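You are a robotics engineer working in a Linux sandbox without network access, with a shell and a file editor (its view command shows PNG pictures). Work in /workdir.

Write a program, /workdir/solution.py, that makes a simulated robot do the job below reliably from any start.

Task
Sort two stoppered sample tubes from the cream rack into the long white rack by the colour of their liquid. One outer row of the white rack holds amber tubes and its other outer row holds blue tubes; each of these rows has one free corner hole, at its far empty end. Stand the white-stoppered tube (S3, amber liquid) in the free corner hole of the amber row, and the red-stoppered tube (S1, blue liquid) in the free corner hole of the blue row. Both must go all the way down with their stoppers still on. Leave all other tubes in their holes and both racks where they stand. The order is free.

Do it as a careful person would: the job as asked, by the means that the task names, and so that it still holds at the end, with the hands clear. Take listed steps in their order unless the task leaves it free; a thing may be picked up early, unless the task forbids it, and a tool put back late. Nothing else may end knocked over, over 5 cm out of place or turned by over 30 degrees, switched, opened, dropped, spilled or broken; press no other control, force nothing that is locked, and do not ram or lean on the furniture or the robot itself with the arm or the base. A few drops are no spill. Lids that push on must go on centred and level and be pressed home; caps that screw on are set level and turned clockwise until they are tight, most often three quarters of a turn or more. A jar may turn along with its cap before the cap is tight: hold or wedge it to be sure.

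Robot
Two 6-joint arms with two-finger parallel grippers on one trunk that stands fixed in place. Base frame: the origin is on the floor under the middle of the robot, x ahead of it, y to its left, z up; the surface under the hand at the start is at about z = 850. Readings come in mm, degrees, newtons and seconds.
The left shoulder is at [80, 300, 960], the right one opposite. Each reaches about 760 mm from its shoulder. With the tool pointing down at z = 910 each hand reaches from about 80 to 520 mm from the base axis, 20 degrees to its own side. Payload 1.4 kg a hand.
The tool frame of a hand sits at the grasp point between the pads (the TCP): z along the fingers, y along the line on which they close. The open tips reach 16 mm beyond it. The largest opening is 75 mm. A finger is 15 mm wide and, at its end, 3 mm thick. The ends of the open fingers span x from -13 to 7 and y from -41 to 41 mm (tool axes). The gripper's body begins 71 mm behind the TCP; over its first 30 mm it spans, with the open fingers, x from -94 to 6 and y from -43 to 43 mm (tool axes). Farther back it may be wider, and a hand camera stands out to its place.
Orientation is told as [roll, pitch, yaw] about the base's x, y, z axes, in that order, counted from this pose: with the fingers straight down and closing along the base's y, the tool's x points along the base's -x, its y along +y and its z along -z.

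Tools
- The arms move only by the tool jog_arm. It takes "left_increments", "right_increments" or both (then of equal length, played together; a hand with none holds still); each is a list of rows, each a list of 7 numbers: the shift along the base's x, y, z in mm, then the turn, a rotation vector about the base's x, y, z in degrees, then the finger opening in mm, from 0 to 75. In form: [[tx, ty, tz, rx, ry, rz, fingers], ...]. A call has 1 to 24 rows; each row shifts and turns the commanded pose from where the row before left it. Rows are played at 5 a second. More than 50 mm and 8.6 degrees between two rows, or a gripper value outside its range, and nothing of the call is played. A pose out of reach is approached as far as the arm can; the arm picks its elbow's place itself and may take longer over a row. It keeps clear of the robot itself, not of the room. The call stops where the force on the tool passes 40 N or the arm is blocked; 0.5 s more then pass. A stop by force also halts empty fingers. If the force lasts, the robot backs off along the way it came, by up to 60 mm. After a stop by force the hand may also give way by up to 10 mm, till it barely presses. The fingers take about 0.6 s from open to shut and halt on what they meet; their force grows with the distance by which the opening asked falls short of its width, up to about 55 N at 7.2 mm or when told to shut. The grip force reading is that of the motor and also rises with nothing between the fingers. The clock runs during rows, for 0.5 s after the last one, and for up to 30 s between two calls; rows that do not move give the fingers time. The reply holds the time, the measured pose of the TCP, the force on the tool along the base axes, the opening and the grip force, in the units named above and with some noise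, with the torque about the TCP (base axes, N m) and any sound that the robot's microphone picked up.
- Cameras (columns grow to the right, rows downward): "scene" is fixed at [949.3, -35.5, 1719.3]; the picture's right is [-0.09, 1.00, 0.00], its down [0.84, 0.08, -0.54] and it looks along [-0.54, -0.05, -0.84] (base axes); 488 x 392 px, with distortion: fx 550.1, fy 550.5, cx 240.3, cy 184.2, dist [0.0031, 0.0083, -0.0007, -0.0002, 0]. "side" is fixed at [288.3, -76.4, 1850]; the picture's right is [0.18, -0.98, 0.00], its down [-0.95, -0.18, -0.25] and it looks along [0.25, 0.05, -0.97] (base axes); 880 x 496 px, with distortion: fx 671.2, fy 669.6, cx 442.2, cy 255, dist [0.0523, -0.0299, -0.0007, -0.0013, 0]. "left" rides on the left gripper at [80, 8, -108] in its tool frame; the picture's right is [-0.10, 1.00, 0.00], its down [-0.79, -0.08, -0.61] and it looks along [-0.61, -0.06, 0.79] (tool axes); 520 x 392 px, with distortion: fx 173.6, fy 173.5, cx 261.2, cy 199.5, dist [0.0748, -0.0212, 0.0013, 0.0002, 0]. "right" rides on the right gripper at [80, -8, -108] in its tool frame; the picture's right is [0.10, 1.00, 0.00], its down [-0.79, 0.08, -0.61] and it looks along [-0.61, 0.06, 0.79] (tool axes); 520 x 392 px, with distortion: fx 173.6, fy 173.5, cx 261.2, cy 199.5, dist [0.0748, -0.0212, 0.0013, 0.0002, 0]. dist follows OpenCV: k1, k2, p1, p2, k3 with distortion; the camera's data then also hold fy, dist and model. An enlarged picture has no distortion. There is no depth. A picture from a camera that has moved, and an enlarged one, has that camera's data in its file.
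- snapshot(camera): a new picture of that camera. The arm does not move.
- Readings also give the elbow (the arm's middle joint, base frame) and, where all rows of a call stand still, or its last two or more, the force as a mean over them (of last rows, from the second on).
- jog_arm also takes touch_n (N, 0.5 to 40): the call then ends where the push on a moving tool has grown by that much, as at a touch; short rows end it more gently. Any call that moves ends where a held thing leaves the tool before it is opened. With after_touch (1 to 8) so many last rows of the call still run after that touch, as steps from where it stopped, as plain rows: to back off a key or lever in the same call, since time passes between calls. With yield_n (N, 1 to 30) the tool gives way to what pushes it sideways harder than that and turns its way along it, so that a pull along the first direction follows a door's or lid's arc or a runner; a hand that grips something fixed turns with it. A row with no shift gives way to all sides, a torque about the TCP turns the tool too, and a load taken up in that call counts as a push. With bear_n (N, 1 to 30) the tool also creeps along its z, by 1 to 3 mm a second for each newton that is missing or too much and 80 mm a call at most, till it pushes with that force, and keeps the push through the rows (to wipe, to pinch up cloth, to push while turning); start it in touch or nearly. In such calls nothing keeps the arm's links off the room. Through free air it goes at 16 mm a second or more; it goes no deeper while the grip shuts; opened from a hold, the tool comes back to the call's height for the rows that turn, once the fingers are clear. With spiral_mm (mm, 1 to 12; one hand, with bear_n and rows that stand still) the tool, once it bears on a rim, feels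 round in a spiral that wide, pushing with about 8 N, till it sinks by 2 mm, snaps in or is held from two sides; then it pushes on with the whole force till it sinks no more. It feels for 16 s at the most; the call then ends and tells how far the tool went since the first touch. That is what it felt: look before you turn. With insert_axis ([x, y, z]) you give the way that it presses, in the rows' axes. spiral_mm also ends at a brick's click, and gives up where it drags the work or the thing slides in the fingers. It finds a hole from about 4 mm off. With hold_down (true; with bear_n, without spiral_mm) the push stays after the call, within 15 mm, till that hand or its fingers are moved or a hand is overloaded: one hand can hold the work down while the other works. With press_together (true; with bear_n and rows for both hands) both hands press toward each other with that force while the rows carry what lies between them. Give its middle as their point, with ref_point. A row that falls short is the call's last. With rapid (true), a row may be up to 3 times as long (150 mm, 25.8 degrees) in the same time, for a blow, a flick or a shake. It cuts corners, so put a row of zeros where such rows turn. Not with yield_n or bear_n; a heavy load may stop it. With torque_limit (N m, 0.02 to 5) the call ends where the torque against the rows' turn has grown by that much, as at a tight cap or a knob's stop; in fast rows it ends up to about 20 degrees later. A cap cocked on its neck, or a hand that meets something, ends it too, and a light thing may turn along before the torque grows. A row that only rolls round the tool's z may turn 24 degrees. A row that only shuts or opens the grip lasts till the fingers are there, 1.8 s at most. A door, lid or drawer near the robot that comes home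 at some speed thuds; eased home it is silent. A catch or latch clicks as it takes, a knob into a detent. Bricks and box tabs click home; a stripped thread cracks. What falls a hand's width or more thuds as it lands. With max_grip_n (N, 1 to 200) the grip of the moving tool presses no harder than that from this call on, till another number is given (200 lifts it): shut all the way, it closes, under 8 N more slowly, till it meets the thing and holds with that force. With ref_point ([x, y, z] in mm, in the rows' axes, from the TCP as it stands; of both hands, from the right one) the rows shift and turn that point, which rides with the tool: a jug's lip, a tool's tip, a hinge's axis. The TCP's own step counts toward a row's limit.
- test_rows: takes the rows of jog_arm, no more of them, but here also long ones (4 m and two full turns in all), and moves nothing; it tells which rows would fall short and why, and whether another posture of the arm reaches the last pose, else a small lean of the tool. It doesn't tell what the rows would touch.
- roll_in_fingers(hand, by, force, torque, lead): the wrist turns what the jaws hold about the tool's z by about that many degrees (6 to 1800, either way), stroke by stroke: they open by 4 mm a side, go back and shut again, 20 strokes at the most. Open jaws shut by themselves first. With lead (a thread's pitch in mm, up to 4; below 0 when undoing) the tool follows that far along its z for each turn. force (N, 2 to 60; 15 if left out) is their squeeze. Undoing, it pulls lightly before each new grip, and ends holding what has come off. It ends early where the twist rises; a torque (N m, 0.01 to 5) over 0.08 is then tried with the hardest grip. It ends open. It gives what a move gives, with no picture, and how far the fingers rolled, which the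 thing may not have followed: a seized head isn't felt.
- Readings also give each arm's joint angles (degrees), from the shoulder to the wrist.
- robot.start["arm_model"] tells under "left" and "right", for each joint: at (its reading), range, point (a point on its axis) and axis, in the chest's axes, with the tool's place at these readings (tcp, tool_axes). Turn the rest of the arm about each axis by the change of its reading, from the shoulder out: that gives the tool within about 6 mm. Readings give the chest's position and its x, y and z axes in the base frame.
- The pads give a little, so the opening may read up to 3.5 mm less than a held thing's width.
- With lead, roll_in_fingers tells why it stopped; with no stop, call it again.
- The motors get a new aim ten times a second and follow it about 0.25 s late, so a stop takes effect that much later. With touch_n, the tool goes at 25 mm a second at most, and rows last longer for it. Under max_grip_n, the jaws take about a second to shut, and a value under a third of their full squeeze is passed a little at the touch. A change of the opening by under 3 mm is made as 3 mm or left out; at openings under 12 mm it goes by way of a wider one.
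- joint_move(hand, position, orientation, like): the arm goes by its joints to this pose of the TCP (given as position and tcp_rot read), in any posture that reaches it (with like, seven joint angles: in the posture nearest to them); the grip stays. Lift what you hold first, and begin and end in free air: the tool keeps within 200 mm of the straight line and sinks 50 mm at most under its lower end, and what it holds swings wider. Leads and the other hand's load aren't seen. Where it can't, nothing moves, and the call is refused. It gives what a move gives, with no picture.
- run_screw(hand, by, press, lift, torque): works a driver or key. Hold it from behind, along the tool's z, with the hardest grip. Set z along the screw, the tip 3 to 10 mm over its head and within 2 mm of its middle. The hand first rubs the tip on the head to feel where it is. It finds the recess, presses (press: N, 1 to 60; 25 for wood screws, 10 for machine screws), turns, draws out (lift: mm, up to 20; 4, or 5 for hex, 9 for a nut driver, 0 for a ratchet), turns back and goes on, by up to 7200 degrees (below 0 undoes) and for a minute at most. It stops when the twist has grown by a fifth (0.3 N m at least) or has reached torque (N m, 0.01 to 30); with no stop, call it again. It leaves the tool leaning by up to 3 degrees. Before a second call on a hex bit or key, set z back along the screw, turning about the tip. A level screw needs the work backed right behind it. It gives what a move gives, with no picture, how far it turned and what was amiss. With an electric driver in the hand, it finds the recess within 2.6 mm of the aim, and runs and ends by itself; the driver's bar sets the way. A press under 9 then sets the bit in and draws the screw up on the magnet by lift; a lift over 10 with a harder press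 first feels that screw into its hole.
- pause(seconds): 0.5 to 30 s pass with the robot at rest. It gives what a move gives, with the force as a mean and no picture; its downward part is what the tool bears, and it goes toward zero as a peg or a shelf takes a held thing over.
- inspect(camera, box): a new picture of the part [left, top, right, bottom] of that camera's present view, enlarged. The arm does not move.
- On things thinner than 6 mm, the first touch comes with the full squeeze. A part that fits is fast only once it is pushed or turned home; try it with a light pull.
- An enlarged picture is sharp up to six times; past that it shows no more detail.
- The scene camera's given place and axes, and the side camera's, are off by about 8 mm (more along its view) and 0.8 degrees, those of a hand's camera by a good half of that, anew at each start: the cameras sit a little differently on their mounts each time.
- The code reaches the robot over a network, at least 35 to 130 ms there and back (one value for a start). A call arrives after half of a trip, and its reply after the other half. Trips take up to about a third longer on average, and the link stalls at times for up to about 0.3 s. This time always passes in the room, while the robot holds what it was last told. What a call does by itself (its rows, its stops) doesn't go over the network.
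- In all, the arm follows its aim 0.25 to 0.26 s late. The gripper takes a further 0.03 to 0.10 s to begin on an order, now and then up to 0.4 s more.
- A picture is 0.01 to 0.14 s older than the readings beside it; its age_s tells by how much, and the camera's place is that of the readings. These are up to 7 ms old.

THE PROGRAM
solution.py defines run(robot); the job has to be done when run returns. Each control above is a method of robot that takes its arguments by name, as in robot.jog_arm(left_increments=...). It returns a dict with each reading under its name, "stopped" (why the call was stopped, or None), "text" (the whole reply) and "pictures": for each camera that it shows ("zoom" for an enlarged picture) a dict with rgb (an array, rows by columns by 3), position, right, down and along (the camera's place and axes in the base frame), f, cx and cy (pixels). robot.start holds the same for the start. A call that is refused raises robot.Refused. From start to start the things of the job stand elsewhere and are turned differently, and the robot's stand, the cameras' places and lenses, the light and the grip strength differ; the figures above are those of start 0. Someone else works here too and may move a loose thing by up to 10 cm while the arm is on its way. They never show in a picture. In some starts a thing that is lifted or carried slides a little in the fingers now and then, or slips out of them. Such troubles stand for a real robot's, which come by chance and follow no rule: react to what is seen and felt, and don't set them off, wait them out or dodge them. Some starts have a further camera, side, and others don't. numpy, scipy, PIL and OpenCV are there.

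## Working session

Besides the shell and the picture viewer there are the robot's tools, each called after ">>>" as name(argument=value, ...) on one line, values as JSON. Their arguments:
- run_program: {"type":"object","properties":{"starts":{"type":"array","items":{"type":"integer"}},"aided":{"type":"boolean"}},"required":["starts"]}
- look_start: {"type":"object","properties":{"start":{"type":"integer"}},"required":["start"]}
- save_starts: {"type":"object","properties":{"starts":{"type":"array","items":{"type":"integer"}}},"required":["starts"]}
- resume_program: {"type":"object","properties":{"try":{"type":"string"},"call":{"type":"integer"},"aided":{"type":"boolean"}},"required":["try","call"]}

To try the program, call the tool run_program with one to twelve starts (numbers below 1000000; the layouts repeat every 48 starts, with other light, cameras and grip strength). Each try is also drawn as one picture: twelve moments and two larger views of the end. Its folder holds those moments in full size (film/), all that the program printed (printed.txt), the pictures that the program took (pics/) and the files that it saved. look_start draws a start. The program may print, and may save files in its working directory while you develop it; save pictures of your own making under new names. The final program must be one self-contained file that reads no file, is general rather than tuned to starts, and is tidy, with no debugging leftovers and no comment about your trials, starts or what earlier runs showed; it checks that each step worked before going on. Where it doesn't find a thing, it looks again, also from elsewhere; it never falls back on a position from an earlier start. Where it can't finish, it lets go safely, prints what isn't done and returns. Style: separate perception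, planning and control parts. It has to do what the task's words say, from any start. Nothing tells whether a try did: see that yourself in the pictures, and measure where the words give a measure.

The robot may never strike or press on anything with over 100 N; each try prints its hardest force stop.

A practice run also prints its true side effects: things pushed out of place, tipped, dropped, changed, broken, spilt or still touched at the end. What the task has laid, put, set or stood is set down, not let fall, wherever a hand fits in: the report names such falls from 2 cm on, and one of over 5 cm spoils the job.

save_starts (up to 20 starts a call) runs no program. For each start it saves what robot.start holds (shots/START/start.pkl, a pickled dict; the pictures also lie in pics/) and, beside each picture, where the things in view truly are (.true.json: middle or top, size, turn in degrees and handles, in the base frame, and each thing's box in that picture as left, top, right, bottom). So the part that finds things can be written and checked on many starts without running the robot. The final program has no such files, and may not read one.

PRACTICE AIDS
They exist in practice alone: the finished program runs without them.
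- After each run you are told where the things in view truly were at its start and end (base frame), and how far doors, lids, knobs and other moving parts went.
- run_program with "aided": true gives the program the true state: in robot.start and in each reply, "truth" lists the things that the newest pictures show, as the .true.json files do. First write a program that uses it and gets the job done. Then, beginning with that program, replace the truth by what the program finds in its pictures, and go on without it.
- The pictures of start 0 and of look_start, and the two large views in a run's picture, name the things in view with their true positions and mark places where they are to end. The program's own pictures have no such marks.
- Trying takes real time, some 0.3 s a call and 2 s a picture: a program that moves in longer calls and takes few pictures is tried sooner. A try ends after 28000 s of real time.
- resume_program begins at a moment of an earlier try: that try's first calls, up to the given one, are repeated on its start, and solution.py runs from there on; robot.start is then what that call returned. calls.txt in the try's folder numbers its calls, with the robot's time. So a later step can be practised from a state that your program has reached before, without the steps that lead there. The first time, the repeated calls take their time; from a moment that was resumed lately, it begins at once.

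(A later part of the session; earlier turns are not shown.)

```bash
cd /workdir && wc -l src/*.py solution.py dbg.py && cat mk.sh && cat src/a_geometry.py src/b_models.py
```

```text
    73 src/a_geometry.py
   151 src/b_models.py
   383 src/c_perception.py
    93 src/d_kinematics.py
    96 src/e_planner.py
    52 src/f_control.py
    91 src/g_hand.py
   206 src/h_job.py
  1197 solution.py
    52 dbg.py
  2394 total
#!/bin/bash
cd /workdir; cat src/[a-z]_*.py $@ > solution.py; python3 -m py_compile solution.py
"""Moves two stoppered tubes from the cream rack to their corner holes in the white rack.

Parts: geometry, object models, perception, planning, control, and the job itself.
Lengths are in mm; angles are in radians unless a name or a comment says degrees.
"""
import itertools
from collections import namedtuple

import cv2
import numpy as np
from scipy import fft, ndimage, optimize
from scipy.spatial.transform import Rotation

# ----------------------------------------------------------------------------- geometry

UP = np.array([0.0, 0.0, 1.0])
TOOL_DOWN = np.diag([-1.0, 1.0, -1.0])


def unit(v):
    v = np.asarray(v, float)
    return v / np.maximum(np.linalg.norm(v, axis=-1, keepdims=True), 1e-12)


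def turn(vector):
    """Rotation matrix of a rotation vector."""
    return cv2.Rodrigues(np.asarray(vector, float).reshape(3, 1))[0]


def turn_vector(matrix):
    return Rotation.from_matrix(matrix).as_rotvec()


def turn_onto(a, b):
    """The smallest rotation that takes direction a to direction b."""
    axis = np.cross(a, b)
    return turn(unit(axis) * np.arctan2(np.linalg.norm(axis), np.dot(a, b)))


def frame(rotation=None, origin=(0, 0, 0)):
    """A 4 x 4 pose."""
    pose = np.eye(4)
    if rotation is not None:
        u, _, vt = np.linalg.svd(rotation)
        pose[:3, :3] = u @ vt
    pose[:3, 3] = origin
    return pose


def inverse(pose):
    return frame(pose[:3, :3].T, -pose[:3, :3].T @ pose[:3, 3])


def apply(pose, points):
    return np.asarray(points, float) @ pose[:3, :3].T + pose[:3, 3]


def nudge(step, centre=(0, 0, 0)):
    """The motion that turns by step[3:] about centre and shifts by step[:3]."""
    pose = np.eye(4)
    pose[:3, :3] = turn(step[3:])
    pose[:3, 3] = centre - pose[:3, :3] @ centre + step[:3]
    return pose


def difference(a, b):
    """Shift and rotation vector that take pose b to pose a."""
    return np.r_[a[:3, 3] - b[:3, 3], turn_vector(a[:3, :3] @ b[:3, :3].T)]


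def tool_rotation(pitch, yaw, roll=0.0):
    """Tool axes for angles in degrees; pitch 0 points down and pitch 90 ahead."""
    return Rotation.from_euler("xyz", [roll, -pitch, yaw], degrees=True).as_matrix() @ TOOL_DOWN


# ----------------------------------------------------------------------------- object models

TABLE_Z = 850.0
TUBE_RADIUS, TUBE_LENGTH = 6.0, 100.0
STOPPER_RADIUS, STOPPER_HEIGHT = 7.0, 11.0
FINGER_EDGE, FINGER_REACH = 7.0, 16.0       # a fingertip's corner, along the tool's x and z
BLUE, AMBER, RED = range(3)


def line_samples(a, b, spacing=4.0):
    """Points on a straight edge, each followed by the edge's direction."""
    a, b = np.array(a, float), np.array(b, float)
    count = max(2, round(np.linalg.norm(b - a) / spacing))
    points = a + np.outer((np.arange(count) + 0.5) / count, b - a)
    return np.c_[points, np.tile(unit(b - a), (count, 1))]


def ring_samples(x, y, z, radius, count=12):
    """Points on a level circle, each followed by its tangent."""
    angle = (np.arange(count) + 0.5) * 2 * np.pi / count
    cos, sin, zero = np.cos(angle), np.sin(angle), np.zeros(count)
    return np.c_[x + radius * cos, y + radius * sin, zero + z, -sin, cos, zero]


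class Rack:
    """A rack in its own frame: origin on the table under its middle, y along its rows."""

    def __init__(self, name, rows, columns, pitch, hole_radius, plates, shelves, half_width, ends, seat):
        self.name, self.pitch, self.seat = name, np.array(pitch), seat
        self.top, self.guide = plates[0][1], plates[1][1]       # tops of the two plates with holes
        grid = np.stack(np.meshgrid(np.arange(rows) - (rows - 1) / 2,
                                    np.arange(columns) - (columns - 1) / 2, indexing="ij"), -1)
        self.holes = grid * self.pitch
        inner, outer, end_width, end_height = ends
        self.size = np.array([end_width, outer, end_height])
        self.boxes, rims, outline = [], [], []
        for low, high in plates:
            rims += [ring_samples(x, y, high, hole_radius) for x, y in self.holes.reshape(-1, 2)]
        for low, high in plates + shelves:
            self.boxes.append(((-half_width, -inner, low), (half_width, inner, high)))
            for x, z in itertools.product((-half_width, half_width), (low, high)):
                outline.append(line_samples((x, 2 - inner, z), (x, inner - 2, z)))
        for side in (-1, 1):
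            near, far = sorted((side * inner, side * outer))
            self.boxes.append(((-end_width, near, 0), (end_width, far, end_height)))
            for y in (near, far):
                outline.append(line_samples((3 - end_width, y, end_height), (end_width - 3, y, end_height)))
                outline += [line_samples((x, y, 4), (x, y, end_height - 3)) for x in (-end_width, end_width)]
            outline.append(line_samples((3 - end_width, side * inner, self.top),
                                        (end_width - 3, side * inner, self.top)))
        self.edges = np.vstack(rims + outline)
        self.is_rim = np.arange(len(self.edges)) < sum(map(len, rims))
        self.corners = np.array(list(itertools.product(*zip(self.size * (-1, -1, 0), self.size))))
        self.blocks = [((0, 0), (end_width, inner), self.top)]      # (middle, half size, top) of its solid parts
        self.blocks += [((0, side * (inner + outer) / 2), (end_width, (outer - inner) / 2), end_height)
                        for side in (-1, 1)]
        self.tubes = {}     # hole: top of the tube that stands in it
        self.marks = np.zeros((0, 5))   # (x, y, z, colour, weight): where a colour should or shouldn't show

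    def hidden(self, points, eye, by_tubes=True):
        """Which points the rack's own parts hide from an eye (all in the rack's frame)."""
        ray = eye - points
        ray[np.abs(ray) < 1e-6] = 1e-6
        hidden = np.zeros(len(points), bool)
        for low, high in self.boxes:
            a, b = (np.add(low, 0.15) - points) / ray, (np.subtract(high, 0.15) - points) / ray
            enter, leave = np.minimum(a, b).max(1), np.maximum(a, b).min(1)
            hidden |= (enter < leave) & (leave > 0)
        for hole, top in self.tubes.items() if by_tubes else []:
            hidden |= behind_tube(points, eye, hole, self.seat, top, TUBE_RADIUS + 0.4)
        return hidden


def behind_tube(points, eye, axis, low, high, radius):
    """Which points an upright cylinder hides from an eye."""
    ray, offset = eye - points, points[:, :2] - axis
    flat = (ray[:, :2] ** 2).sum(1) + 1e-9
    nearest = -(offset * ray[:, :2]).sum(1) / flat
    depth = radius ** 2 - ((offset + nearest[:, None] * ray[:, :2]) ** 2).sum(1)
    half = np.sqrt(np.maximum(depth, 0) / flat)
    a, b = (np.array([[low], [high]]) - points[:, 2]) / (ray[:, 2] + 1e-9)
    enter = np.maximum(np.maximum(nearest - half, np.minimum(a, b)), 0)
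    return (depth > 0) & (enter < np.minimum(nearest + half, np.maximum(a, b)))


def cream_rack():
    return Rack("cream", 2, 6, (26.0, 26.0), 6.8, plates=[(57.0, 60.0), (22.0, 25.0)], shelves=[(1.4, 4.4)],
                half_width=32.0, ends=(80.5, 84.0, 32.4, 61.7), seat=5.0)


def white_rack(mirrored=False):
    """The white rack, amber tubes in its +x row; mirrored tells at which end they stand."""
    rack = Rack("white", 4, 15, (21.55, 15.15), 6.5, plates=[(91.5, 103.0), (57.5, 69.1)],
                shelves=[(26.6, 36.2), (3.0, 15.2)], half_width=41.8, ends=(117.7, 124.7, 42.0, 115.0), seat=37.0)
    rack.blocks += [((0, side * 134), (24, 10), 111.0) for side in (-1, 1)]     # a handle, at either end
    marks, rack.goals = [], {}
    for colour, row, count in ((AMBER, rack.holes[-1, ::-1], 8), (BLUE, rack.holes[0], 7)):
        row = row * (1, -1 if mirrored else 1)
        rack.goals[colour] = tuple(row[-1])
        rack.tubes.update({(x, y): rack.seat + TUBE_LENGTH for x, y in row[:count]})
        for index, (x, y) in enumerate(row[:-1]):
            marks += [(x, y, z, colour, 1 if index < count else -1) for z in (45, 74, 81, 105, 109)]
    rack.marks = np.array(marks, float)
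    return rack


def tube_edges(eye):
    """The edges that a stoppered tube shows to an eye, in its own frame: z along it from its bottom."""
    front = unit(eye * (1, 1, 0))
    side = np.cross(UP, front)
    edges = []
    for radius, low, high, spacing in ((5.2, 8, 51, 2.5), (6.0, 6, 71, 5.0), (5.05, 95.5, 98.5, 1.0),
                                       (STOPPER_RADIUS, 101, 110, 1.5)):
        edges += [line_samples(x * side + low * UP, x * side + high * UP, spacing) for x in (-radius, radius)]
    for radius, z in ((5.2, 9.5), (5.2, 52.5), (6.05, 72.0), (6.05, 86.0), (4.1, 92.3), (6.7, 100.3), (6.5, 111.0)):
        ring = ring_samples(0, 0, z, radius, 28)
        far_side = (z > 110 and eye[2] > z) or (90 < z < 95 and eye[2] < z)
        edges.append(ring[ring[:, :3] @ front * (-1 if far_side else 1) > 0.6 * radius])
    down = np.cross(side, unit(eye - TUBE_RADIUS * UP))
    angle = np.linspace(-1.2, 1.2, 13)[:, None]
    for radius in (TUBE_RADIUS, 5.15):
        edges.append(np.c_[TUBE_RADIUS * UP + radius * (np.cos(angle) * down + np.sin(angle) * side),
                           np.cos(angle) * side - np.sin(angle) * down])
    return np.vstack(edges)


def liquid_marks(eye):
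    """Points (x, y, z, weight) where the liquid's colour should, or shouldn't, show to an eye."""
    front = unit(eye * (1, 1, 0))
    side = np.cross(UP, front)
    marks = [(*(x * side + z * UP), weight) for z in range(18, 48, 3)
             for x, weight in ((-7, -1), (-4, 1), (0, 1), (4, 1), (7, -1))]
    marks += [(*(5 * front + x * side + z * UP), weight) for x in (-2, 0, 2)
              for z, weight in ((6, -1), (8, -1), (16, 1), (48, 1), (50, 1), (62, -1))]
    return np.array(marks)


def gripper_points(opening, camera_y):
    """Points (tool frame) on those sides of the gripper that come near things, each with a margin to keep."""
    points = []
    for z, side in itertools.product(np.arange(FINGER_REACH, -72, -4), (-1, 1)):
        thickness = np.interp(-z, (-16, 8, 45, 71), (3, 8, 27, 30))
        points += [(FINGER_EDGE, side * (opening / 2 + y), z, 0) for y in np.linspace(0, thickness, 5)]
        points += [(x, side * (opening / 2 + thickness), z, 0) for x in np.arange(0, 0.93 * z - 21, -6)[:6]]
    points += [(x, y, z, 2) for x, y in [(7, y) for y in range(-45, 46, 6)] + [(-10, -45), (-10, 45)]
               for z in range(-71, -102, -6)]
    points += [(x, camera_y * x / 85, -120, 9) for x in range(0, 80, 6)]
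    points += [(x, camera_y + y, z, 5) for x, y, z in itertools.product((72, 86, 100), (-11, 0, 11), (-107, -120, -133))]
    return np.array(points, float)
```

```bash
cd /workdir && cat src/c_perception.py
```

```text
# ----------------------------------------------------------------------------- perception

GOOD_FIT = 0.6      # least score of a rack that is taken as seen


def ramp(value, low, high):
    return np.clip((value - low) / (high - low), 0, 1)


def sample(image, pixels):
    """Values of an image at any array of (u, v) places; zero outside it."""
    flat = np.asarray(pixels, np.float32).reshape(-1, 2)
    padded = np.zeros((-(-max(len(flat), 1) // 1024) * 1024, 2), np.float32)
    padded[:len(flat)] = np.clip(flat, -1e4, 1e4)
    values = cv2.remap(image, padded.reshape(-1, 1024, 2), None, cv2.INTER_LINEAR)
    return values.reshape((-1,) + image.shape[2:])[:len(flat)].reshape(pixels.shape[:-1] + image.shape[2:])


def log_gradients(rgb, blur):
    image = np.log(cv2.GaussianBlur(rgb.astype(np.float32), (0, 0), blur) + 25)
    return [cv2.Sobel(image, cv2.CV_32F, dx, 1 - dx) * (blur / 8) for dx in (1, 0)]


def orientation_field(gx, gy):
    """Edge direction as (cos 2a, sin 2a), of length near one on any clear edge, dark or light."""
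    xx, yy, xy = (gx * gx).sum(-1), (gy * gy).sum(-1), (gx * gy).sum(-1)
    return np.dstack([xx - yy, 2 * xy]) / (xx + yy + 0.018 ** 2)[..., None]


class View:
    """One picture without distortion, with the pose that its camera is said to have."""

    def __init__(self, picture):
        self.rgb = np.ascontiguousarray(picture["rgb"])
        self.size = np.array(self.rgb.shape[1::-1])
        self.f = float(picture["f"])
        self.centre = np.array([picture["cx"], picture["cy"]], float)
        self.pose = frame(np.c_[picture["right"], picture["down"], picture["along"]], picture["position"])
        if "dist" in picture:
            matrix = np.array([[self.f, 0, self.centre[0]], [0, picture["fy"], self.centre[1]], [0, 0, 1]])
            wanted = matrix.copy()
            wanted[1, 1] = self.f
            self.rgb = cv2.undistort(self.rgb, matrix, np.array(picture["dist"], float), None, wanted)
        self.gx, self.gy = log_gradients(self.rgb, 0.9)
        self.field = orientation_field(self.gx, self.gy)
        red, green, blue = np.moveaxis(np.log(cv2.GaussianBlur(self.rgb.astype(np.float32), (0, 0), 0.7) + 12), -1, 0)
        self.colours = np.dstack([
            ramp(blue - np.maximum(red, green), 0.15, 0.45),
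            ramp(red - green, 0.22, 0.38) * ramp(green - blue, 0.12, 0.3),
            ramp(red - green, 0.5, 0.8) * ramp(green - blue, 0.4, 0.2)])

    def pixels(self, points):
        """Where points, given in the camera's frame, lie in the picture."""
        return self.centre + self.f * points[..., :2] / np.maximum(points[..., 2:], 1e-3)

    def inside(self, pixels, margin=3):
        return ((pixels >= margin) & (pixels <= self.size - 1 - margin)).all(-1)

    def outline(self, pose, edges):
        """Pixels and unit normals of edge samples of a thing with this pose in the camera's frame."""
        points = apply(pose, edges[:, :3])
        pixels = self.pixels(points)
        along = unit(self.pixels(points + 0.1 * edges[:, 3:] @ pose[:3, :3].T) - pixels)
        return pixels, along[:, ::-1] * (-1, 1)

    def nearest_edges(self, pixels, normals, reach):
        """For each pixel, how far along its normal the best edge lies, and that edge's clearness (0 to 1)."""
        steps = np.linspace(-reach - 0.7, reach + 0.7, 2 * int(np.ceil(reach * 1.4)) + 3)
        places = pixels[:, None] + steps[:, None] * normals[:, None]
        gx, gy = sample(self.gx, places), sample(self.gy, places)
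        nx, ny = normals[:, None, :1], normals[:, None, 1:]
        across = np.linalg.norm(gx * nx + gy * ny, axis=-1)
        along = np.linalg.norm(gx * ny - gy * nx, axis=-1)
        middle = across[:, 1:-1]
        peak = (middle >= across[:, :-2]) & (middle > across[:, 2:]) & (middle > 2 * along[:, 1:-1])
        clearness = peak * middle ** 2 / (middle ** 2 + 0.015 ** 2)
        best = (clearness * np.exp(-1.2 * (steps[1:-1] / reach) ** 2)).argmax(1)
        rows = np.arange(len(pixels))
        a, b, c = (across[rows, best + i] for i in range(3))
        fraction = np.clip(0.5 * (a - c) / np.minimum(a - 2 * b + c, -1e-9), -0.5, 0.5)
        return steps[best + 1] + fraction * (steps[1] - steps[0]), clearness[rows, best] * self.inside(pixels)


def doubled(normals):
    return np.stack([normals[..., 0] ** 2 - normals[..., 1] ** 2, 2 * normals[..., 0] * normals[..., 1]], -1)


class RackFit:
    """Fits a rack to one picture. Its poses take rack points into the camera's frame."""

    def __init__(self, view, rack, pose, covered=None):
        self.view, self.rack = view, rack
        eye = inverse(pose)[:3, 3]
        pixels = view.pixels(apply(pose, rack.edges[:, :3]))
        margin = -0.15 * view.size[0]
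        shown = ~rack.hidden(rack.edges[:, :3], eye) & view.inside(pixels, margin)
        if covered is not None:
            shown &= ~covered(rack.edges[:, :3], eye)
        self.edges, self.is_rim = rack.edges[shown], rack.is_rim[shown]
        facing = rack.marks[:, :3] + 5.5 * unit((eye - rack.marks[:, :3]) * (1, 1, 0))
        self.marks = np.c_[facing, rack.marks[:, 3:]][~rack.hidden(facing, eye, by_tubes=False)]
        self.middle = self.edges[:, :3].mean(0) if len(self.edges) else np.zeros(3)
        self.scale = view.f / max(apply(pose, self.middle)[2], 50)      # pixels per mm

    def colour_score(self, colours, pixels):
        """How well the colours at the marks' pixels (last but one axis) agree with the marks."""
        weights = self.marks[:, 4]
        values = sample(colours, pixels)[..., np.arange(len(weights)), self.marks[:, 3].astype(int)]
        return values @ weights / max((weights > 0).sum(), 1)

    def score(self, pose):
        """Share of the edges that are found where this pose puts them, and the colours' agreement."""
        pixels, normals = self.view.outline(pose, self.edges)
        inside = self.view.inside(pixels)
        agreement = (sample(self.view.field, pixels) * doubled(normals)).sum(1) * inside
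        edges = agreement.sum() / max(inside.sum(), 0.6 * len(inside), 60)
        return edges + 0.25 * self.colour_score(self.view.colours, self.view.pixels(apply(pose, self.marks[:, :3])))

    def refine(self, pose, reaches, spread=(15.0, 0.06), every=1):
        """Pulls the model's edges onto the picture's; spread (mm, rad) is how far the pose may be off."""
        view, edges = self.view, self.edges[::every]
        trust = np.where(self.is_rim[::every], 1.0, 0.5)
        prior = np.diag(np.repeat(1 / np.square(spread), 3))
        moved = np.zeros(6)
        for reach in reaches:
            reach = max(reach * self.scale, 1.5)
            pixels, normals = view.outline(pose, edges)
            gaps, clearness = view.nearest_edges(pixels, normals, reach)
            points, centre = apply(pose, edges[:, :3]), apply(pose, self.middle)
            depth = np.maximum(points[:, 2:], 1.0)
            slope = np.c_[normals, -(normals * points[:, :2] / depth).sum(1)] * view.f / depth
            jacobian = np.c_[slope, np.cross(points - centre, slope)]
            step = np.zeros(6)
            for width in (reach / 1.5, reach / 3, reach / 4):
                weights = trust * clearness / (1 + ((gaps - jacobian @ step) / width) ** 2) / (3 * reach) ** 2 * 4
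                information = jacobian.T @ (jacobian * weights[:, None]) + prior
                step = np.linalg.solve(information, jacobian.T @ (weights * gaps) - prior @ moved)
            pose, moved = nudge(step, centre) @ pose, moved + step
        return pose

    def guesses(self, pose, swing, count):
        """The likeliest poses if the camera is turned by up to swing and stands a little elsewhere."""
        view, edges = self.view, self.edges[::max(1, len(self.edges) // 260)]
        field = cv2.GaussianBlur(view.field, (0, 0), max(1.1 * self.scale, 0.8))
        colours = cv2.GaussianBlur(view.colours, (0, 0), max(2.0 * self.scale, 0.8))
        centre = apply(pose, self.middle)
        sight = unit(centre)
        side = unit(np.cross(sight, (0, 1, 0)))
        axes = np.array([side, np.cross(sight, side), sight])
        half = int(np.ceil(swing * np.linalg.norm(centre) / 2.2))
        grid = np.stack(np.meshgrid(*[np.linspace(-swing, swing, 2 * half + 1)] * 2), -1)
        pans = Rotation.from_rotvec(grid.reshape(-1, 2) @ axes[:2]).as_matrix().astype(np.float32)
        variants = [np.zeros(4)]
        if swing > 0.04:
            variants += [np.array(v) for v in itertools.product((-.04, .04), (-.04, .04), (-.04, 0, .04), (-.03, .03))]
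        found = []
        for variant in variants:
            start = nudge(np.r_[variant[3] * centre, variant[:3] @ axes], centre) @ pose
            wanted = doubled(view.outline(start, edges)[1]).astype(np.float32)
            points = apply(start, np.r_[edges[:, :3], self.marks[:, :3]]).astype(np.float32)
            pixels = view.pixels(points @ pans.transpose(0, 2, 1))
            scores = sample(field, pixels[:, :len(edges)]).reshape(len(pans), -1) @ wanted.ravel() / len(edges)
            scores = (scores + 0.15 * self.colour_score(colours, pixels[:, len(edges):])).reshape(grid.shape[:2])
            peaks = np.flatnonzero(scores == ndimage.maximum_filter(scores, 3))
            found += [(scores.flat[i], frame(pans[i].astype(float)) @ start)
                      for i in peaks[np.argsort(-scores.flat[peaks])[:3]]]
        return [pose for _, pose in sorted(found, key=lambda entry: -entry[0])[:count]]


def fit_rack(view, rack, pose, swing, covered=None):
    """The rack's pose in the camera's frame, near the given one, and the score of that fit."""
    fit = RackFit(view, rack, pose, covered)
    if len(fit.edges) < 60:
        return pose, 0.0
    starts = fit.guesses(pose, swing, 10 if swing > 0.04 else 3) if swing else [pose]
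    every = max(1, len(fit.edges) // 500)
    best = max((fit.refine(start, (3, 3, 2, 2, 1.2), every=every) for start in starts), key=fit.score)
    fit = RackFit(view, rack, best, covered)
    while swing:
        shifts = [(0, side * rack.pitch[1], 0) for side in (-1, 1)] + [(side * rack.pitch[0], 0, 0) for side in (-1, 1)]
        rival = max((fit.refine(best @ frame(None, shift), (2, 1.2), every=every) for shift in shifts), key=fit.score)
        if fit.score(rival) < fit.score(best) + 0.005:
            break
        best = rival
    fit = RackFit(view, rack, best, covered)
    best = fit.refine(best, (2, 1.5, 1.0, 0.8, 0.6))
    return best, fit.score(best)


def standing(pose):
    """The nearest pose of a thing that stands level on the table."""
    yaw = np.arctan2(pose[1, 0] - pose[0, 1], pose[0, 0] + pose[1, 1])
    return frame(turn(yaw * UP), (*pose[:2, 3], TABLE_Z))


def scan_table(view, rack, count, area=((200, -520), (1000, 680)), cell=2.0):
    """Likely places of a rack anywhere on the table: matches its top plate in a view from above."""
    x, y = (np.arange(low, high, cell) for low, high in zip(*area))
    plane = np.stack(np.broadcast_arrays(x[None], y[:, None], TABLE_Z + rack.top), -1)
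    pixels = view.pixels(apply(inverse(view.pose), plane))
    field = orientation_field(*log_gradients(sample(view.rgb, pixels), 0.6))
    field *= ndimage.binary_erosion(view.inside(pixels), iterations=2)[..., None]
    spectrum = fft.fft2(field[..., 0] + 1j * field[..., 1])
    edges = rack.edges[np.abs(rack.edges[:, 2] - rack.top) < 0.01]
    best, best_yaw = np.full(field.shape[:2], -1.0), np.zeros(field.shape[:2])
    for yaw in np.arange(0, np.pi, 1.6 * cell / rack.size[1]):
        spin = turn(yaw * UP)[:2, :2]
        columns, rows = np.rint(edges[:, :2] @ spin.T / cell).astype(int).T
        template = np.zeros(field.shape[:2], np.complex64)
        np.add.at(template, (rows, columns), -((edges[:, 3:5] @ spin.T) @ (1, 1j)) ** 2)
        match = fft.ifft2(spectrum * np.conj(fft.fft2(template))).real / len(edges)
        best_yaw[match > best] = yaw
        best = np.maximum(best, match)
    peaks = np.argwhere(best == ndimage.maximum_filter(best, 25))
    peaks = peaks[np.argsort(-best[tuple(peaks.T)])[:count]]
    return [(best[row, column], frame(turn(best_yaw[row, column] * UP), (x[column], y[row], TABLE_Z)))
            for row, column in peaks]


def find_mount(view, mount, opening):
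    """The camera's pose on the tool, from where the two dark fingertips show; None if they don't."""
    tips = np.array([[FINGER_EDGE, side * (opening / 2 + 1.8), FINGER_REACH] for side in (-1, 1)])
    grey = cv2.GaussianBlur(view.rgb.max(2), (0, 0), 1.0)
    dark = cv2.threshold(grey, 0, 1, cv2.THRESH_BINARY_INV + cv2.THRESH_OTSU)[1]
    labels = cv2.connectedComponents(dark)[1]
    found = []
    for tip in tips:
        face = tip - list(itertools.product((0, 8, 16), (-4, 0, 4), (20, 26, 32)))
        columns, rows = np.clip(view.pixels(apply(inverse(mount), face)), 0, view.size - 1).astype(int).T
        votes = np.bincount(labels[rows, columns], minlength=2)[1:]
        if not votes.any():
            return None
        finger = np.argwhere(labels == votes.argmax() + 1)[:, ::-1]
        end, stem = view.pixels(apply(inverse(mount), [tip, tip - (0, 0, 10)]))
        height = finger @ unit(end - stem)
        found.append(finger[height > height.max() - 2.5].mean(0))

    def misses(origin):
        return (view.pixels(apply(inverse(frame(mount[:3, :3], origin)), tips)) - found).ravel()

    fit = optimize.least_squares(misses, mount[:3, 3])
    if np.abs(fit.fun).max() > 0.008 * view.f or np.linalg.norm(fit.x - mount[:3, 3]) > 16:
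        return None
    return frame(mount[:3, :3], fit.x)


class TubeFit:
    """Fits a stoppered tube to several pictures.

    Each sight is a view with its camera's pose; all poses are in one frame. The spread tells how far the
    tube may be off along and about the axes of the pivot, a pose in that frame.
    """

    def __init__(self, sights, colour, pose, pivot, spread, hidden=None):
        self.colour, self.start, self.pivot, self.spread = colour, pose, pivot, np.asarray(spread, float)
        self.sights = []
        for view, camera in sights:
            eye = apply(inverse(pose), camera[:3, 3])
            edges, marks = tube_edges(eye), liquid_marks(eye)
            if hidden is not None:
                edges, marks = (part[~hidden(apply(pose, part[:, :3]), camera[:3, 3])] for part in (edges, marks))
            self.sights.append((view, inverse(camera), edges, marks, view.f / np.linalg.norm(eye - 50 * UP)))

    def pose(self, step):
        return self.pivot @ nudge(step) @ inverse(self.pivot) @ self.start

    def scores(self, steps, blur=0.0):
        """How well edges and colour agree with the pictures after each of these steps (blur in mm)."""
        spins = Rotation.from_rotvec(steps[:, 3:]).as_matrix().astype(np.float32)
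        local = inverse(self.pivot) @ self.start
        edge_sum, edge_count, colour_sum, colour_count = 0.0, 0.0, 0.0, 0.0
        for view, to_camera, edges, marks, scale in self.sights:
            field, colours = view.field, np.ascontiguousarray(view.colours[..., self.colour])
            if blur:
                field, colours = (cv2.GaussianBlur(image, (0, 0), blur * scale) for image in (field, colours))
                field *= np.sqrt(max(blur * scale, 1))
            points = apply(local, np.r_[edges[:, :3], marks[:, :3]]) @ spins.transpose(0, 2, 1) + steps[:, None, :3]
            pixels = view.pixels(apply(to_camera @ self.pivot, points))
            inside = view.inside(pixels)
            wanted = doubled(view.outline(to_camera @ self.start, edges)[1])
            edge_sum += ((sample(field, pixels[:, :len(edges)]) * wanted).sum(-1) * inside[:, :len(edges)]).sum(1)
            colour_sum += sample(colours, pixels[:, len(edges):]) @ marks[:, 3]
            edge_count += inside[:, :len(edges)].sum(1).mean()
            colour_count += (inside[:, len(edges):] @ (marks[:, 3] > 0).astype(float)).mean()
        return edge_sum / max(edge_count, 30), colour_sum / max(colour_count, 15)

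    def merit(self, steps, blur=0.0):
        edges, colour = self.scores(steps, blur)
        return edges + 0.4 * colour - 0.004 * ((steps / self.spread) ** 2).sum(1)

    def refine(self, step, reaches):
        """Pulls the tube's edges onto those of the pictures."""
        prior = np.diag(1 / self.spread ** 2)
        for reach in reaches:
            pose, rows, gaps, trust = self.pose(step), [], [], []
            for view, to_camera, edges, _, scale in self.sights:
                pixels, normals = view.outline(to_camera @ pose, edges)
                gap, clearness = view.nearest_edges(pixels, normals, max(reach * scale, 1.0))
                points = apply(to_camera @ pose, edges[:, :3])
                slope = np.c_[normals, -(normals * points[:, :2] / points[:, 2:]).sum(1)] * view.f / points[:, 2:]
                slope = slope @ (to_camera @ self.pivot)[:3, :3] / scale
                arms = apply(inverse(self.pivot) @ pose, edges[:, :3]) - step[:3]
                rows.append(np.c_[slope, np.cross(arms, slope)])
                gaps.append(gap / scale)
                trust.append(clearness / (0.3 ** 2 + (1.5 / scale) ** 2 + reach ** 2))
            jacobian, gaps, trust = np.vstack(rows), np.concatenate(gaps), np.concatenate(trust)
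            change = np.zeros(6)
            for width in (reach, reach / 1.5, reach / 2):
                weights = trust / (1 + ((gaps - jacobian @ change) / width) ** 2)
                information = jacobian.T @ (jacobian * weights[:, None]) + prior
                change = np.linalg.solve(information, jacobian.T @ (weights * gaps) - prior @ step)
            step = step + change
        return step

    def best(self):
        """The tube's pose, with the scores of its edges and of its colour."""
        dice = np.random.default_rng(0)
        steps, spread = np.zeros((1, 6)), self.spread
        for blur, kept in ((1.6, 30), (1.0, 20), (0.6, 12), (0.4, 6)):
            steps = np.r_[steps, steps[dice.integers(len(steps), size=900)] + dice.normal(size=(900, 6)) * spread]
            steps = steps[np.argsort(-self.merit(steps, blur))[:kept]]
            spread = np.minimum(self.spread, blur * np.repeat([0.9, 0.016], 3))
        steps = np.array([self.refine(step, (1.0, 0.7, 0.5, 0.4, 0.3)) for step in (np.zeros(6), *steps)])
        step = steps[self.merit(steps).argmax()]
        return self.pose(step), *(float(score[0]) for score in self.scores(step[None]))


def hole_evidence(view, rack, pose, hole):
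    """How much a hole seems to hold a tube, a stopper, and each colour (all about 0 to 1)."""
    foot = np.r_[hole, rack.seat]
    eye = inverse(pose)[:3, 3]
    tube = pose @ frame(None, foot)
    side = np.cross(UP, unit((eye - foot) * (1, 1, 0)))
    glass = [line_samples(x * side + 62 * UP, x * side + 98 * UP, 3.0) for x in (-5.7, 5.7)]
    glass += [ring_samples(0, 0, TUBE_LENGTH, 5.8, 20)]
    stopper = tube_edges(eye - foot)
    leans = [frame(turn((a, b, 0))) for a, b in itertools.product(np.linspace(-0.027, 0.027, 7), repeat=2)]
    shapes = []
    for edges in (np.vstack(glass), stopper[stopper[:, 2] > 92]):
        outlines = (view.outline(tube @ lean, edges) for lean in leans)
        shapes.append(max((sample(view.field, pixels) * doubled(normals)).sum(1).mean() for pixels, normals in outlines))
    liquid = foot + [x * side + z * UP for x in (-3, 0, 3) for z in range(12, 52, 3)]
    liquid = liquid[~rack.hidden(liquid, eye, by_tubes=False)]
    head = foot + [x * side + z * UP for x in (-3, 0, 3) for z in (103, 106, 109)]
    blue, amber, _ = sample(view.colours, view.pixels(apply(pose, liquid))).sum(0) / max(len(liquid), 6)
    return *shapes, blue, amber, sample(view.colours, view.pixels(apply(pose, head)))[:, RED].mean()


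def read_rack(view, rack, pose):
    """The holes that hold a tube, and of those the hole of each sample that is seen, by its liquid's colour."""
    holes = [tuple(hole) for hole in rack.holes.reshape(-1, 2)]
    glass, stopper, blue, amber, red = np.array([hole_evidence(view, rack, pose, hole) for hole in holes]).T
    likeness = {BLUE: stopper + 0.5 * red + 0.3 * blue, AMBER: stopper - 0.5 * red + 0.3 * amber}
    samples = {colour: holes[scores.argmax()] for colour, scores in likeness.items()
               if scores.max() > 0.5 and (red[scores.argmax()] > 0.4) == (colour == BLUE)}
    return [hole for hole, score in zip(holes, glass) if score > 0.38 or hole in samples.values()], samples


def enlarge(robot, camera, lens, points, margin=8.0):
    """An enlarged picture of points that are given in the camera's frame; lens is any whole view of that camera."""
    pixels = np.clip(lens.pixels(points), 0, lens.size)
    low, high = pixels.min(0) - margin, pixels.max(0) + margin
    half = lens.size / 2 * np.clip(((high - low) / lens.size).max(), 1 / 6, 1)
    middle = np.clip((low + high) / 2, half, lens.size - half)
    box = [*map(float, middle - half), *map(float, middle + half)]
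    return View(robot.inspect(camera=camera, box=box)["pictures"]["zoom"])


def search_rack(robot, camera, whole, models):
    """Looks for a rack all over a camera's whole view: its score, the model that fits, and its pose in the camera."""
    best = (0.0, None, None)
    for _, guess in scan_table(whole, models[0], 3):
        guess = inverse(whole.pose) @ guess
        view = enlarge(robot, camera, whole, apply(guess, models[0].corners))
        swing = 12.0 / np.linalg.norm(guess[:3, 3])
        for rack, half_turns in itertools.product(models, range(len(models))):
            pose, score = fit_rack(view, rack, guess @ frame(turn(half_turns * np.pi * UP)), min(swing, 0.04))
            best = max(best, (score, rack, pose), key=lambda entry: entry[0])
        if best[0] > GOOD_FIT:
            break
    return best
```

```bash
cd /workdir && cat src/d_kinematics.py src/e_planner.py src/f_control.py
```

```text
# ----------------------------------------------------------------------------- planning

STRAIGHTEST_ELBOW = np.radians(20.0)
GRIP_POINT = np.array([FINGER_EDGE, 0.0, 13.5])     # where a held tube crosses the fingers' lower edge
PICK_OPENING, RELEASE_OPENING = 30.0, 26.0
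TRAVEL_Z = TABLE_Z + 265.0      # a hand at this height carries a tube over everything in the racks


class Chain:
    """Kinematics of one arm, from the model that the robot gives."""

    def __init__(self, start, hand):
        model = start["arm_model"][hand]
        chest = frame(np.array(start["chest axes"]).T, start["chest position"])
        self.used = [i for i, (low, high) in enumerate(model["range"]) if high > low]
        self.home = np.radians(model["at"])[self.used]
        self.limits = np.radians(model["range"])[self.used]
        self.points = apply(chest, model["point"])[self.used]
        self.axes = unit(np.array(model["axis"])[self.used] @ chest[:3, :3].T)
        self.tool = chest @ frame(np.array(model["tool_axes"]).T, model["tcp"])
        self.base = self.points[0] * (1, 1, 0)
        shoulder, elbow, wrist, _, hand_joint = self.points[1:]
        hub = hand_joint + self.axes[5] * ((self.points[4] - hand_joint) @ self.axes[5])
        self.hub = apply(inverse(self.tool), hub)       # where the last two axes meet
        self.link = np.linalg.norm(hub - wrist)
        self.span = np.linalg.norm(elbow - shoulder) + np.linalg.norm(wrist - elbow) - 3.5

    def forward(self, joints):
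        """The tool's pose, the Jacobian, and a point on each joint's axis."""
        pose, points, axes = np.eye(4), np.empty((6, 3)), np.empty((6, 3))
        for i, angle in enumerate(joints - self.home):
            points[i], axes[i] = apply(pose, self.points[i]), pose[:3, :3] @ self.axes[i]
            pose = pose @ nudge(np.r_[0, 0, 0, self.axes[i] * angle], self.points[i])
        pose = pose @ self.tool
        return pose, np.r_[np.cross(axes, pose[:3, 3] - points).T, axes.T], points

    def pose(self, joints):
        return self.forward(joints)[0]

    def solve(self, pose, joints):
        """Joint angles for a pose, from a first guess, and how far (mm) they fall short of it."""
        weights = np.repeat([1.0, 200.0], 3)
        low, high = self.limits.T + [[0.03], [-0.03]]
        low[2] = STRAIGHTEST_ELBOW
        for _ in range(40):
            reached, jacobian, _ = self.forward(joints)
            error = difference(pose, reached) * weights
            if np.abs(error).max() < 0.02:
                break
            jacobian = jacobian * weights[:, None]
            step = np.linalg.solve(jacobian.T @ jacobian + 4 * np.eye(6), jacobian.T @ error)
            moved = np.clip(joints + step * min(1, 0.4 / np.abs(step).max()), low, high)
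            if np.abs(moved - joints).max() < 1e-5:
                break
            joints = moved
        return joints, np.linalg.norm(error)

    def spare_reach(self, pose):
        """How much farther the wrist could be from the shoulder than it is in this pose."""
        hub = apply(pose, self.hub)
        outward = unit((hub - self.base) * (1, 1, 0))
        normal = np.cross(UP, outward)
        wrist = hub - self.link * unit(pose[:3, 2] - normal * (pose[:3, 2] @ normal))
        offset = self.points[1] - self.base
        return self.span - np.linalg.norm(wrist - self.base - np.hypot(*offset[:2]) * outward - offset[2] * UP)

    def within_reach(self, pose, spare=8.0):
        """The pose, drawn toward the arm's upright axis as far as that is needed."""
        inward = unit((self.base - pose[:3, 3]) * (1, 1, 0))
        for _ in range(6):
            pose = frame(None, inward * max(spare - self.spare_reach(pose), 0)) @ pose
        return pose

    def can_take(self, pose):
        """Whether the joints' ranges allow this pose, or the nearest one in reach."""
        guess = np.r_[np.radians(self.bearing(pose[:3, 3])), self.home[1:3], 0.0, self.home[4:]]
        return self.solve(self.within_reach(pose), guess)[1] < 1.0

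    def bearing(self, point):
        """Direction (degrees) of a point from the arm's upright axis."""
        return np.degrees(np.arctan2(point[1] - self.base[1], point[0] - self.base[0]))

    def sweep(self, a, b, shift=25.0, swing=5.0):
        """Poses from a (left out) to b, on an arc round the arm's upright axis."""
        spins = [nudge(np.r_[0, 0, 0, np.radians(self.bearing(pose[:3, 3])) * UP], self.base) for pose in (a, b)]
        near, far = inverse(spins[0]) @ a, inverse(spins[1]) @ b
        whole, local = difference(b, a), difference(far, near)
        spin = turn_vector(spins[1][:3, :3] @ spins[0][:3, :3].T)
        count = int(np.ceil(max(np.linalg.norm(whole[:3]) / shift, np.degrees(np.linalg.norm(whole[3:])) / swing, 1)))
        return [nudge(np.r_[0, 0, 0, spin * t], self.base) @ spins[0] @ nudge(local * t, near[:3, 3]) @ near
                for t in np.arange(1, count + 1) / count]


Slot = namedtuple("Slot", "rack hole")
Plan = namedtuple("Plan", "cost hand pitch pick_turn place_turn")


def slot_point(places, slot, height):
    """The point on a hole's axis at this height over the table."""
    return apply(places[slot.rack], (*slot.hole, height))


def grip_height(pitch):
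    """How far over a tube's bottom the fingers take it, so that they hold the glass and not the stopper."""
    return TUBE_LENGTH - 1.5 - 24.0 / np.sin(np.radians(pitch))


def grip_pose(chain, bottom, pitch, aside):
    """The tool's pose at an upright tube; aside (degrees) turns it out of the arm's plane."""
    rotation = tool_rotation(pitch, chain.bearing(bottom) + aside)
    return frame(rotation, bottom + grip_height(pitch) * UP - rotation @ GRIP_POINT)


def carry_pose(chain, bottom, held, aside):
    """The tool's pose that holds a tube upright with its bottom there; held is the tube's pose on the tool."""
    pitch = np.degrees(np.arctan2(-held[0, 2], -held[2, 2]))
    rotation = tool_rotation(pitch, chain.bearing(bottom) + aside)
    rotation = turn_onto(rotation @ held[:3, 2], UP) @ rotation
    return frame(rotation, bottom - rotation @ held[:3, 3])


def look_pose(chain, point, distance, dip):
    """A pose from which the hand's camera looks down at a point; dip is in degrees."""
    yaw = chain.bearing(point)
    sight = tool_rotation(90 - dip, yaw)[:, 2]
    rotation = tool_rotation(78 - dip, yaw)
    return chain.within_reach(frame(rotation, point - distance * sight - rotation @ (80, 0, -108)), 15.0)


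def clearance(pose, shape, places, own):
    """The room (mm) that is left round the gripper beyond its margins; own is the slot that it works at."""
    def gap(sideways, upward):
        return np.where((sideways > 0) & (upward > 0), np.hypot(sideways, upward), np.maximum(sideways, upward))

    gaps = []
    for rack, place in places.items():
        points = apply(inverse(place) @ pose, shape[:, :3])
        gaps.append(points[:, 2] - 4.0)
        for middle, half, top in rack.blocks:
            gaps.append(gap((np.abs(points[:, :2] - middle) - half).max(1), points[:, 2] - top) - 3.0)
        for hole, top in rack.tubes.items():
            if (rack, hole) != own:
                gaps.append(gap(np.hypot(*(points[:, :2] - hole).T) - STOPPER_RADIUS, points[:, 2] - top) - 6.0)
    return (np.min(gaps, 0) - shape[:, 3]).min()


def release_height(chain, camera_y, places, slot, held, aside):
    """How near to its seat a tube can be lowered before the gripper would touch something."""
    shape = gripper_points(RELEASE_OPENING, camera_y)
    seated = carry_pose(chain, slot_point(places, slot, slot.rack.seat), held, aside)
    height = 0.0
    while height < 60 and (room := clearance(frame(None, height * UP) @ seated, shape, places, slot)) < -0.2:
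        height += max(-room, 1.0)
    return height


def plan_transfer(hand, places, source, target):
    """The best way for this hand to take a tube from one slot to another, or None."""
    def strain(pose):
        spare = chain.spare_reach(pose)
        return 0.02 * max(30 - spare, 0) ** 2 + (np.inf if spare < -15 else 0)

    def best_turn(cost_and_pose):
        options = sorted((*cost_and_pose(aside), aside) for aside in range(-24, 25, 8))
        return next(((cost, aside) for cost, _, pose, aside in options if cost < np.inf and chain.can_take(pose)),
                    (np.inf, 0))

    def picking(aside):
        pose = grip_pose(chain, slot_point(places, source, source.rack.seat), pitch, aside)
        room = clearance(pose, shape, places, source)
        cost = strain(frame(None, 55 * UP) @ pose) + 0.3 * max(5 - room, 0) ** 2 + (np.inf if room < -5 else 0)
        return cost + 0.01 * aside ** 2, aside, pose

    def placing(aside):
        pose = carry_pose(chain, slot_point(places, target, target.rack.top + 8), held, aside)
        height = release_height(chain, hand.camera_y, places, target, held, aside) if strain(pose) < np.inf else np.inf
        return strain(pose) + height + 0.3 * max(height - 16, 0) ** 2 + 0.01 * aside ** 2, aside, pose

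    chain, shape, plans = hand.chain, gripper_points(PICK_OPENING, hand.camera_y), []
    for pitch in range(46, 100, 4):
        bottom = slot_point(places, source, source.rack.seat)
        held = inverse(grip_pose(chain, bottom, pitch, 0)) @ frame(None, bottom)
        pick_cost, pick_turn = best_turn(picking)
        if pick_cost < np.inf:
            place_cost, place_turn = best_turn(placing)
            plans.append(Plan(pick_cost + place_cost + 0.025 * (pitch - 52) ** 2, hand, pitch, pick_turn, place_turn))
    return min((plan for plan in plans if plan.cost < np.inf), key=lambda plan: plan.cost, default=None)


# ----------------------------------------------------------------------------- control

GRIP_FORCE = 8.0
GLASS_WIDTHS = (9.0, 12.2)      # what the opening reads when the pads are on a tube's glass


class Trouble(Exception):
    """A step didn't work out."""


class Arm:
    """Drives one arm. Its poses are as the motors read them."""

    def __init__(self, robot, side):
        self.robot, self.side = robot, side
        self.chain = Chain(robot.start, side)
        self.read(robot.start)
        self.command, self.opening = self.pose, 75.0

    def read(self, reply):
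        roll, pitch, yaw = reply[self.side + "_tcp_rot"]
        self.pose = frame(tool_rotation(-pitch, yaw, roll), reply[self.side + "_position"])
        self.width = reply[self.side + "_gripper_width"]

    def play(self, commands, **options):
        """Commands these poses one after the other and reads where the arm got to."""
        steps = [difference(b, a) for a, b in zip([self.command, *commands], commands)]
        rows = [[*map(float, step[:3]), *map(float, np.degrees(step[3:])), float(self.opening)] for step in steps]
        for first in range(0, len(rows), 24):
            reply = self.robot.jog_arm(**{self.side + "_increments": rows[first:first + 24]}, **options)
            self.read(reply)
            if reply["stopped"]:
                self.command = self.pose
                raise Trouble(f"the {self.side} arm was stopped: {reply['stopped']}")
        self.command = commands[-1]

    def go(self, *poses, pace=25.0):
        """Commands a path through these poses, in rows of at most pace mm."""
        self.play([step for a, b in zip([self.command, *poses], poses) for step in self.chain.sweep(a, b, pace)])

    def set_opening(self, opening):
        self.opening = opening
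        self.play([self.command] * 2)

    def grip(self):
        self.opening = 0.0
        self.play([self.command] * 7, max_grip_n=GRIP_FORCE)

    def holding(self):
        return self.opening == 0 and self.width > GLASS_WIDTHS[0]
```

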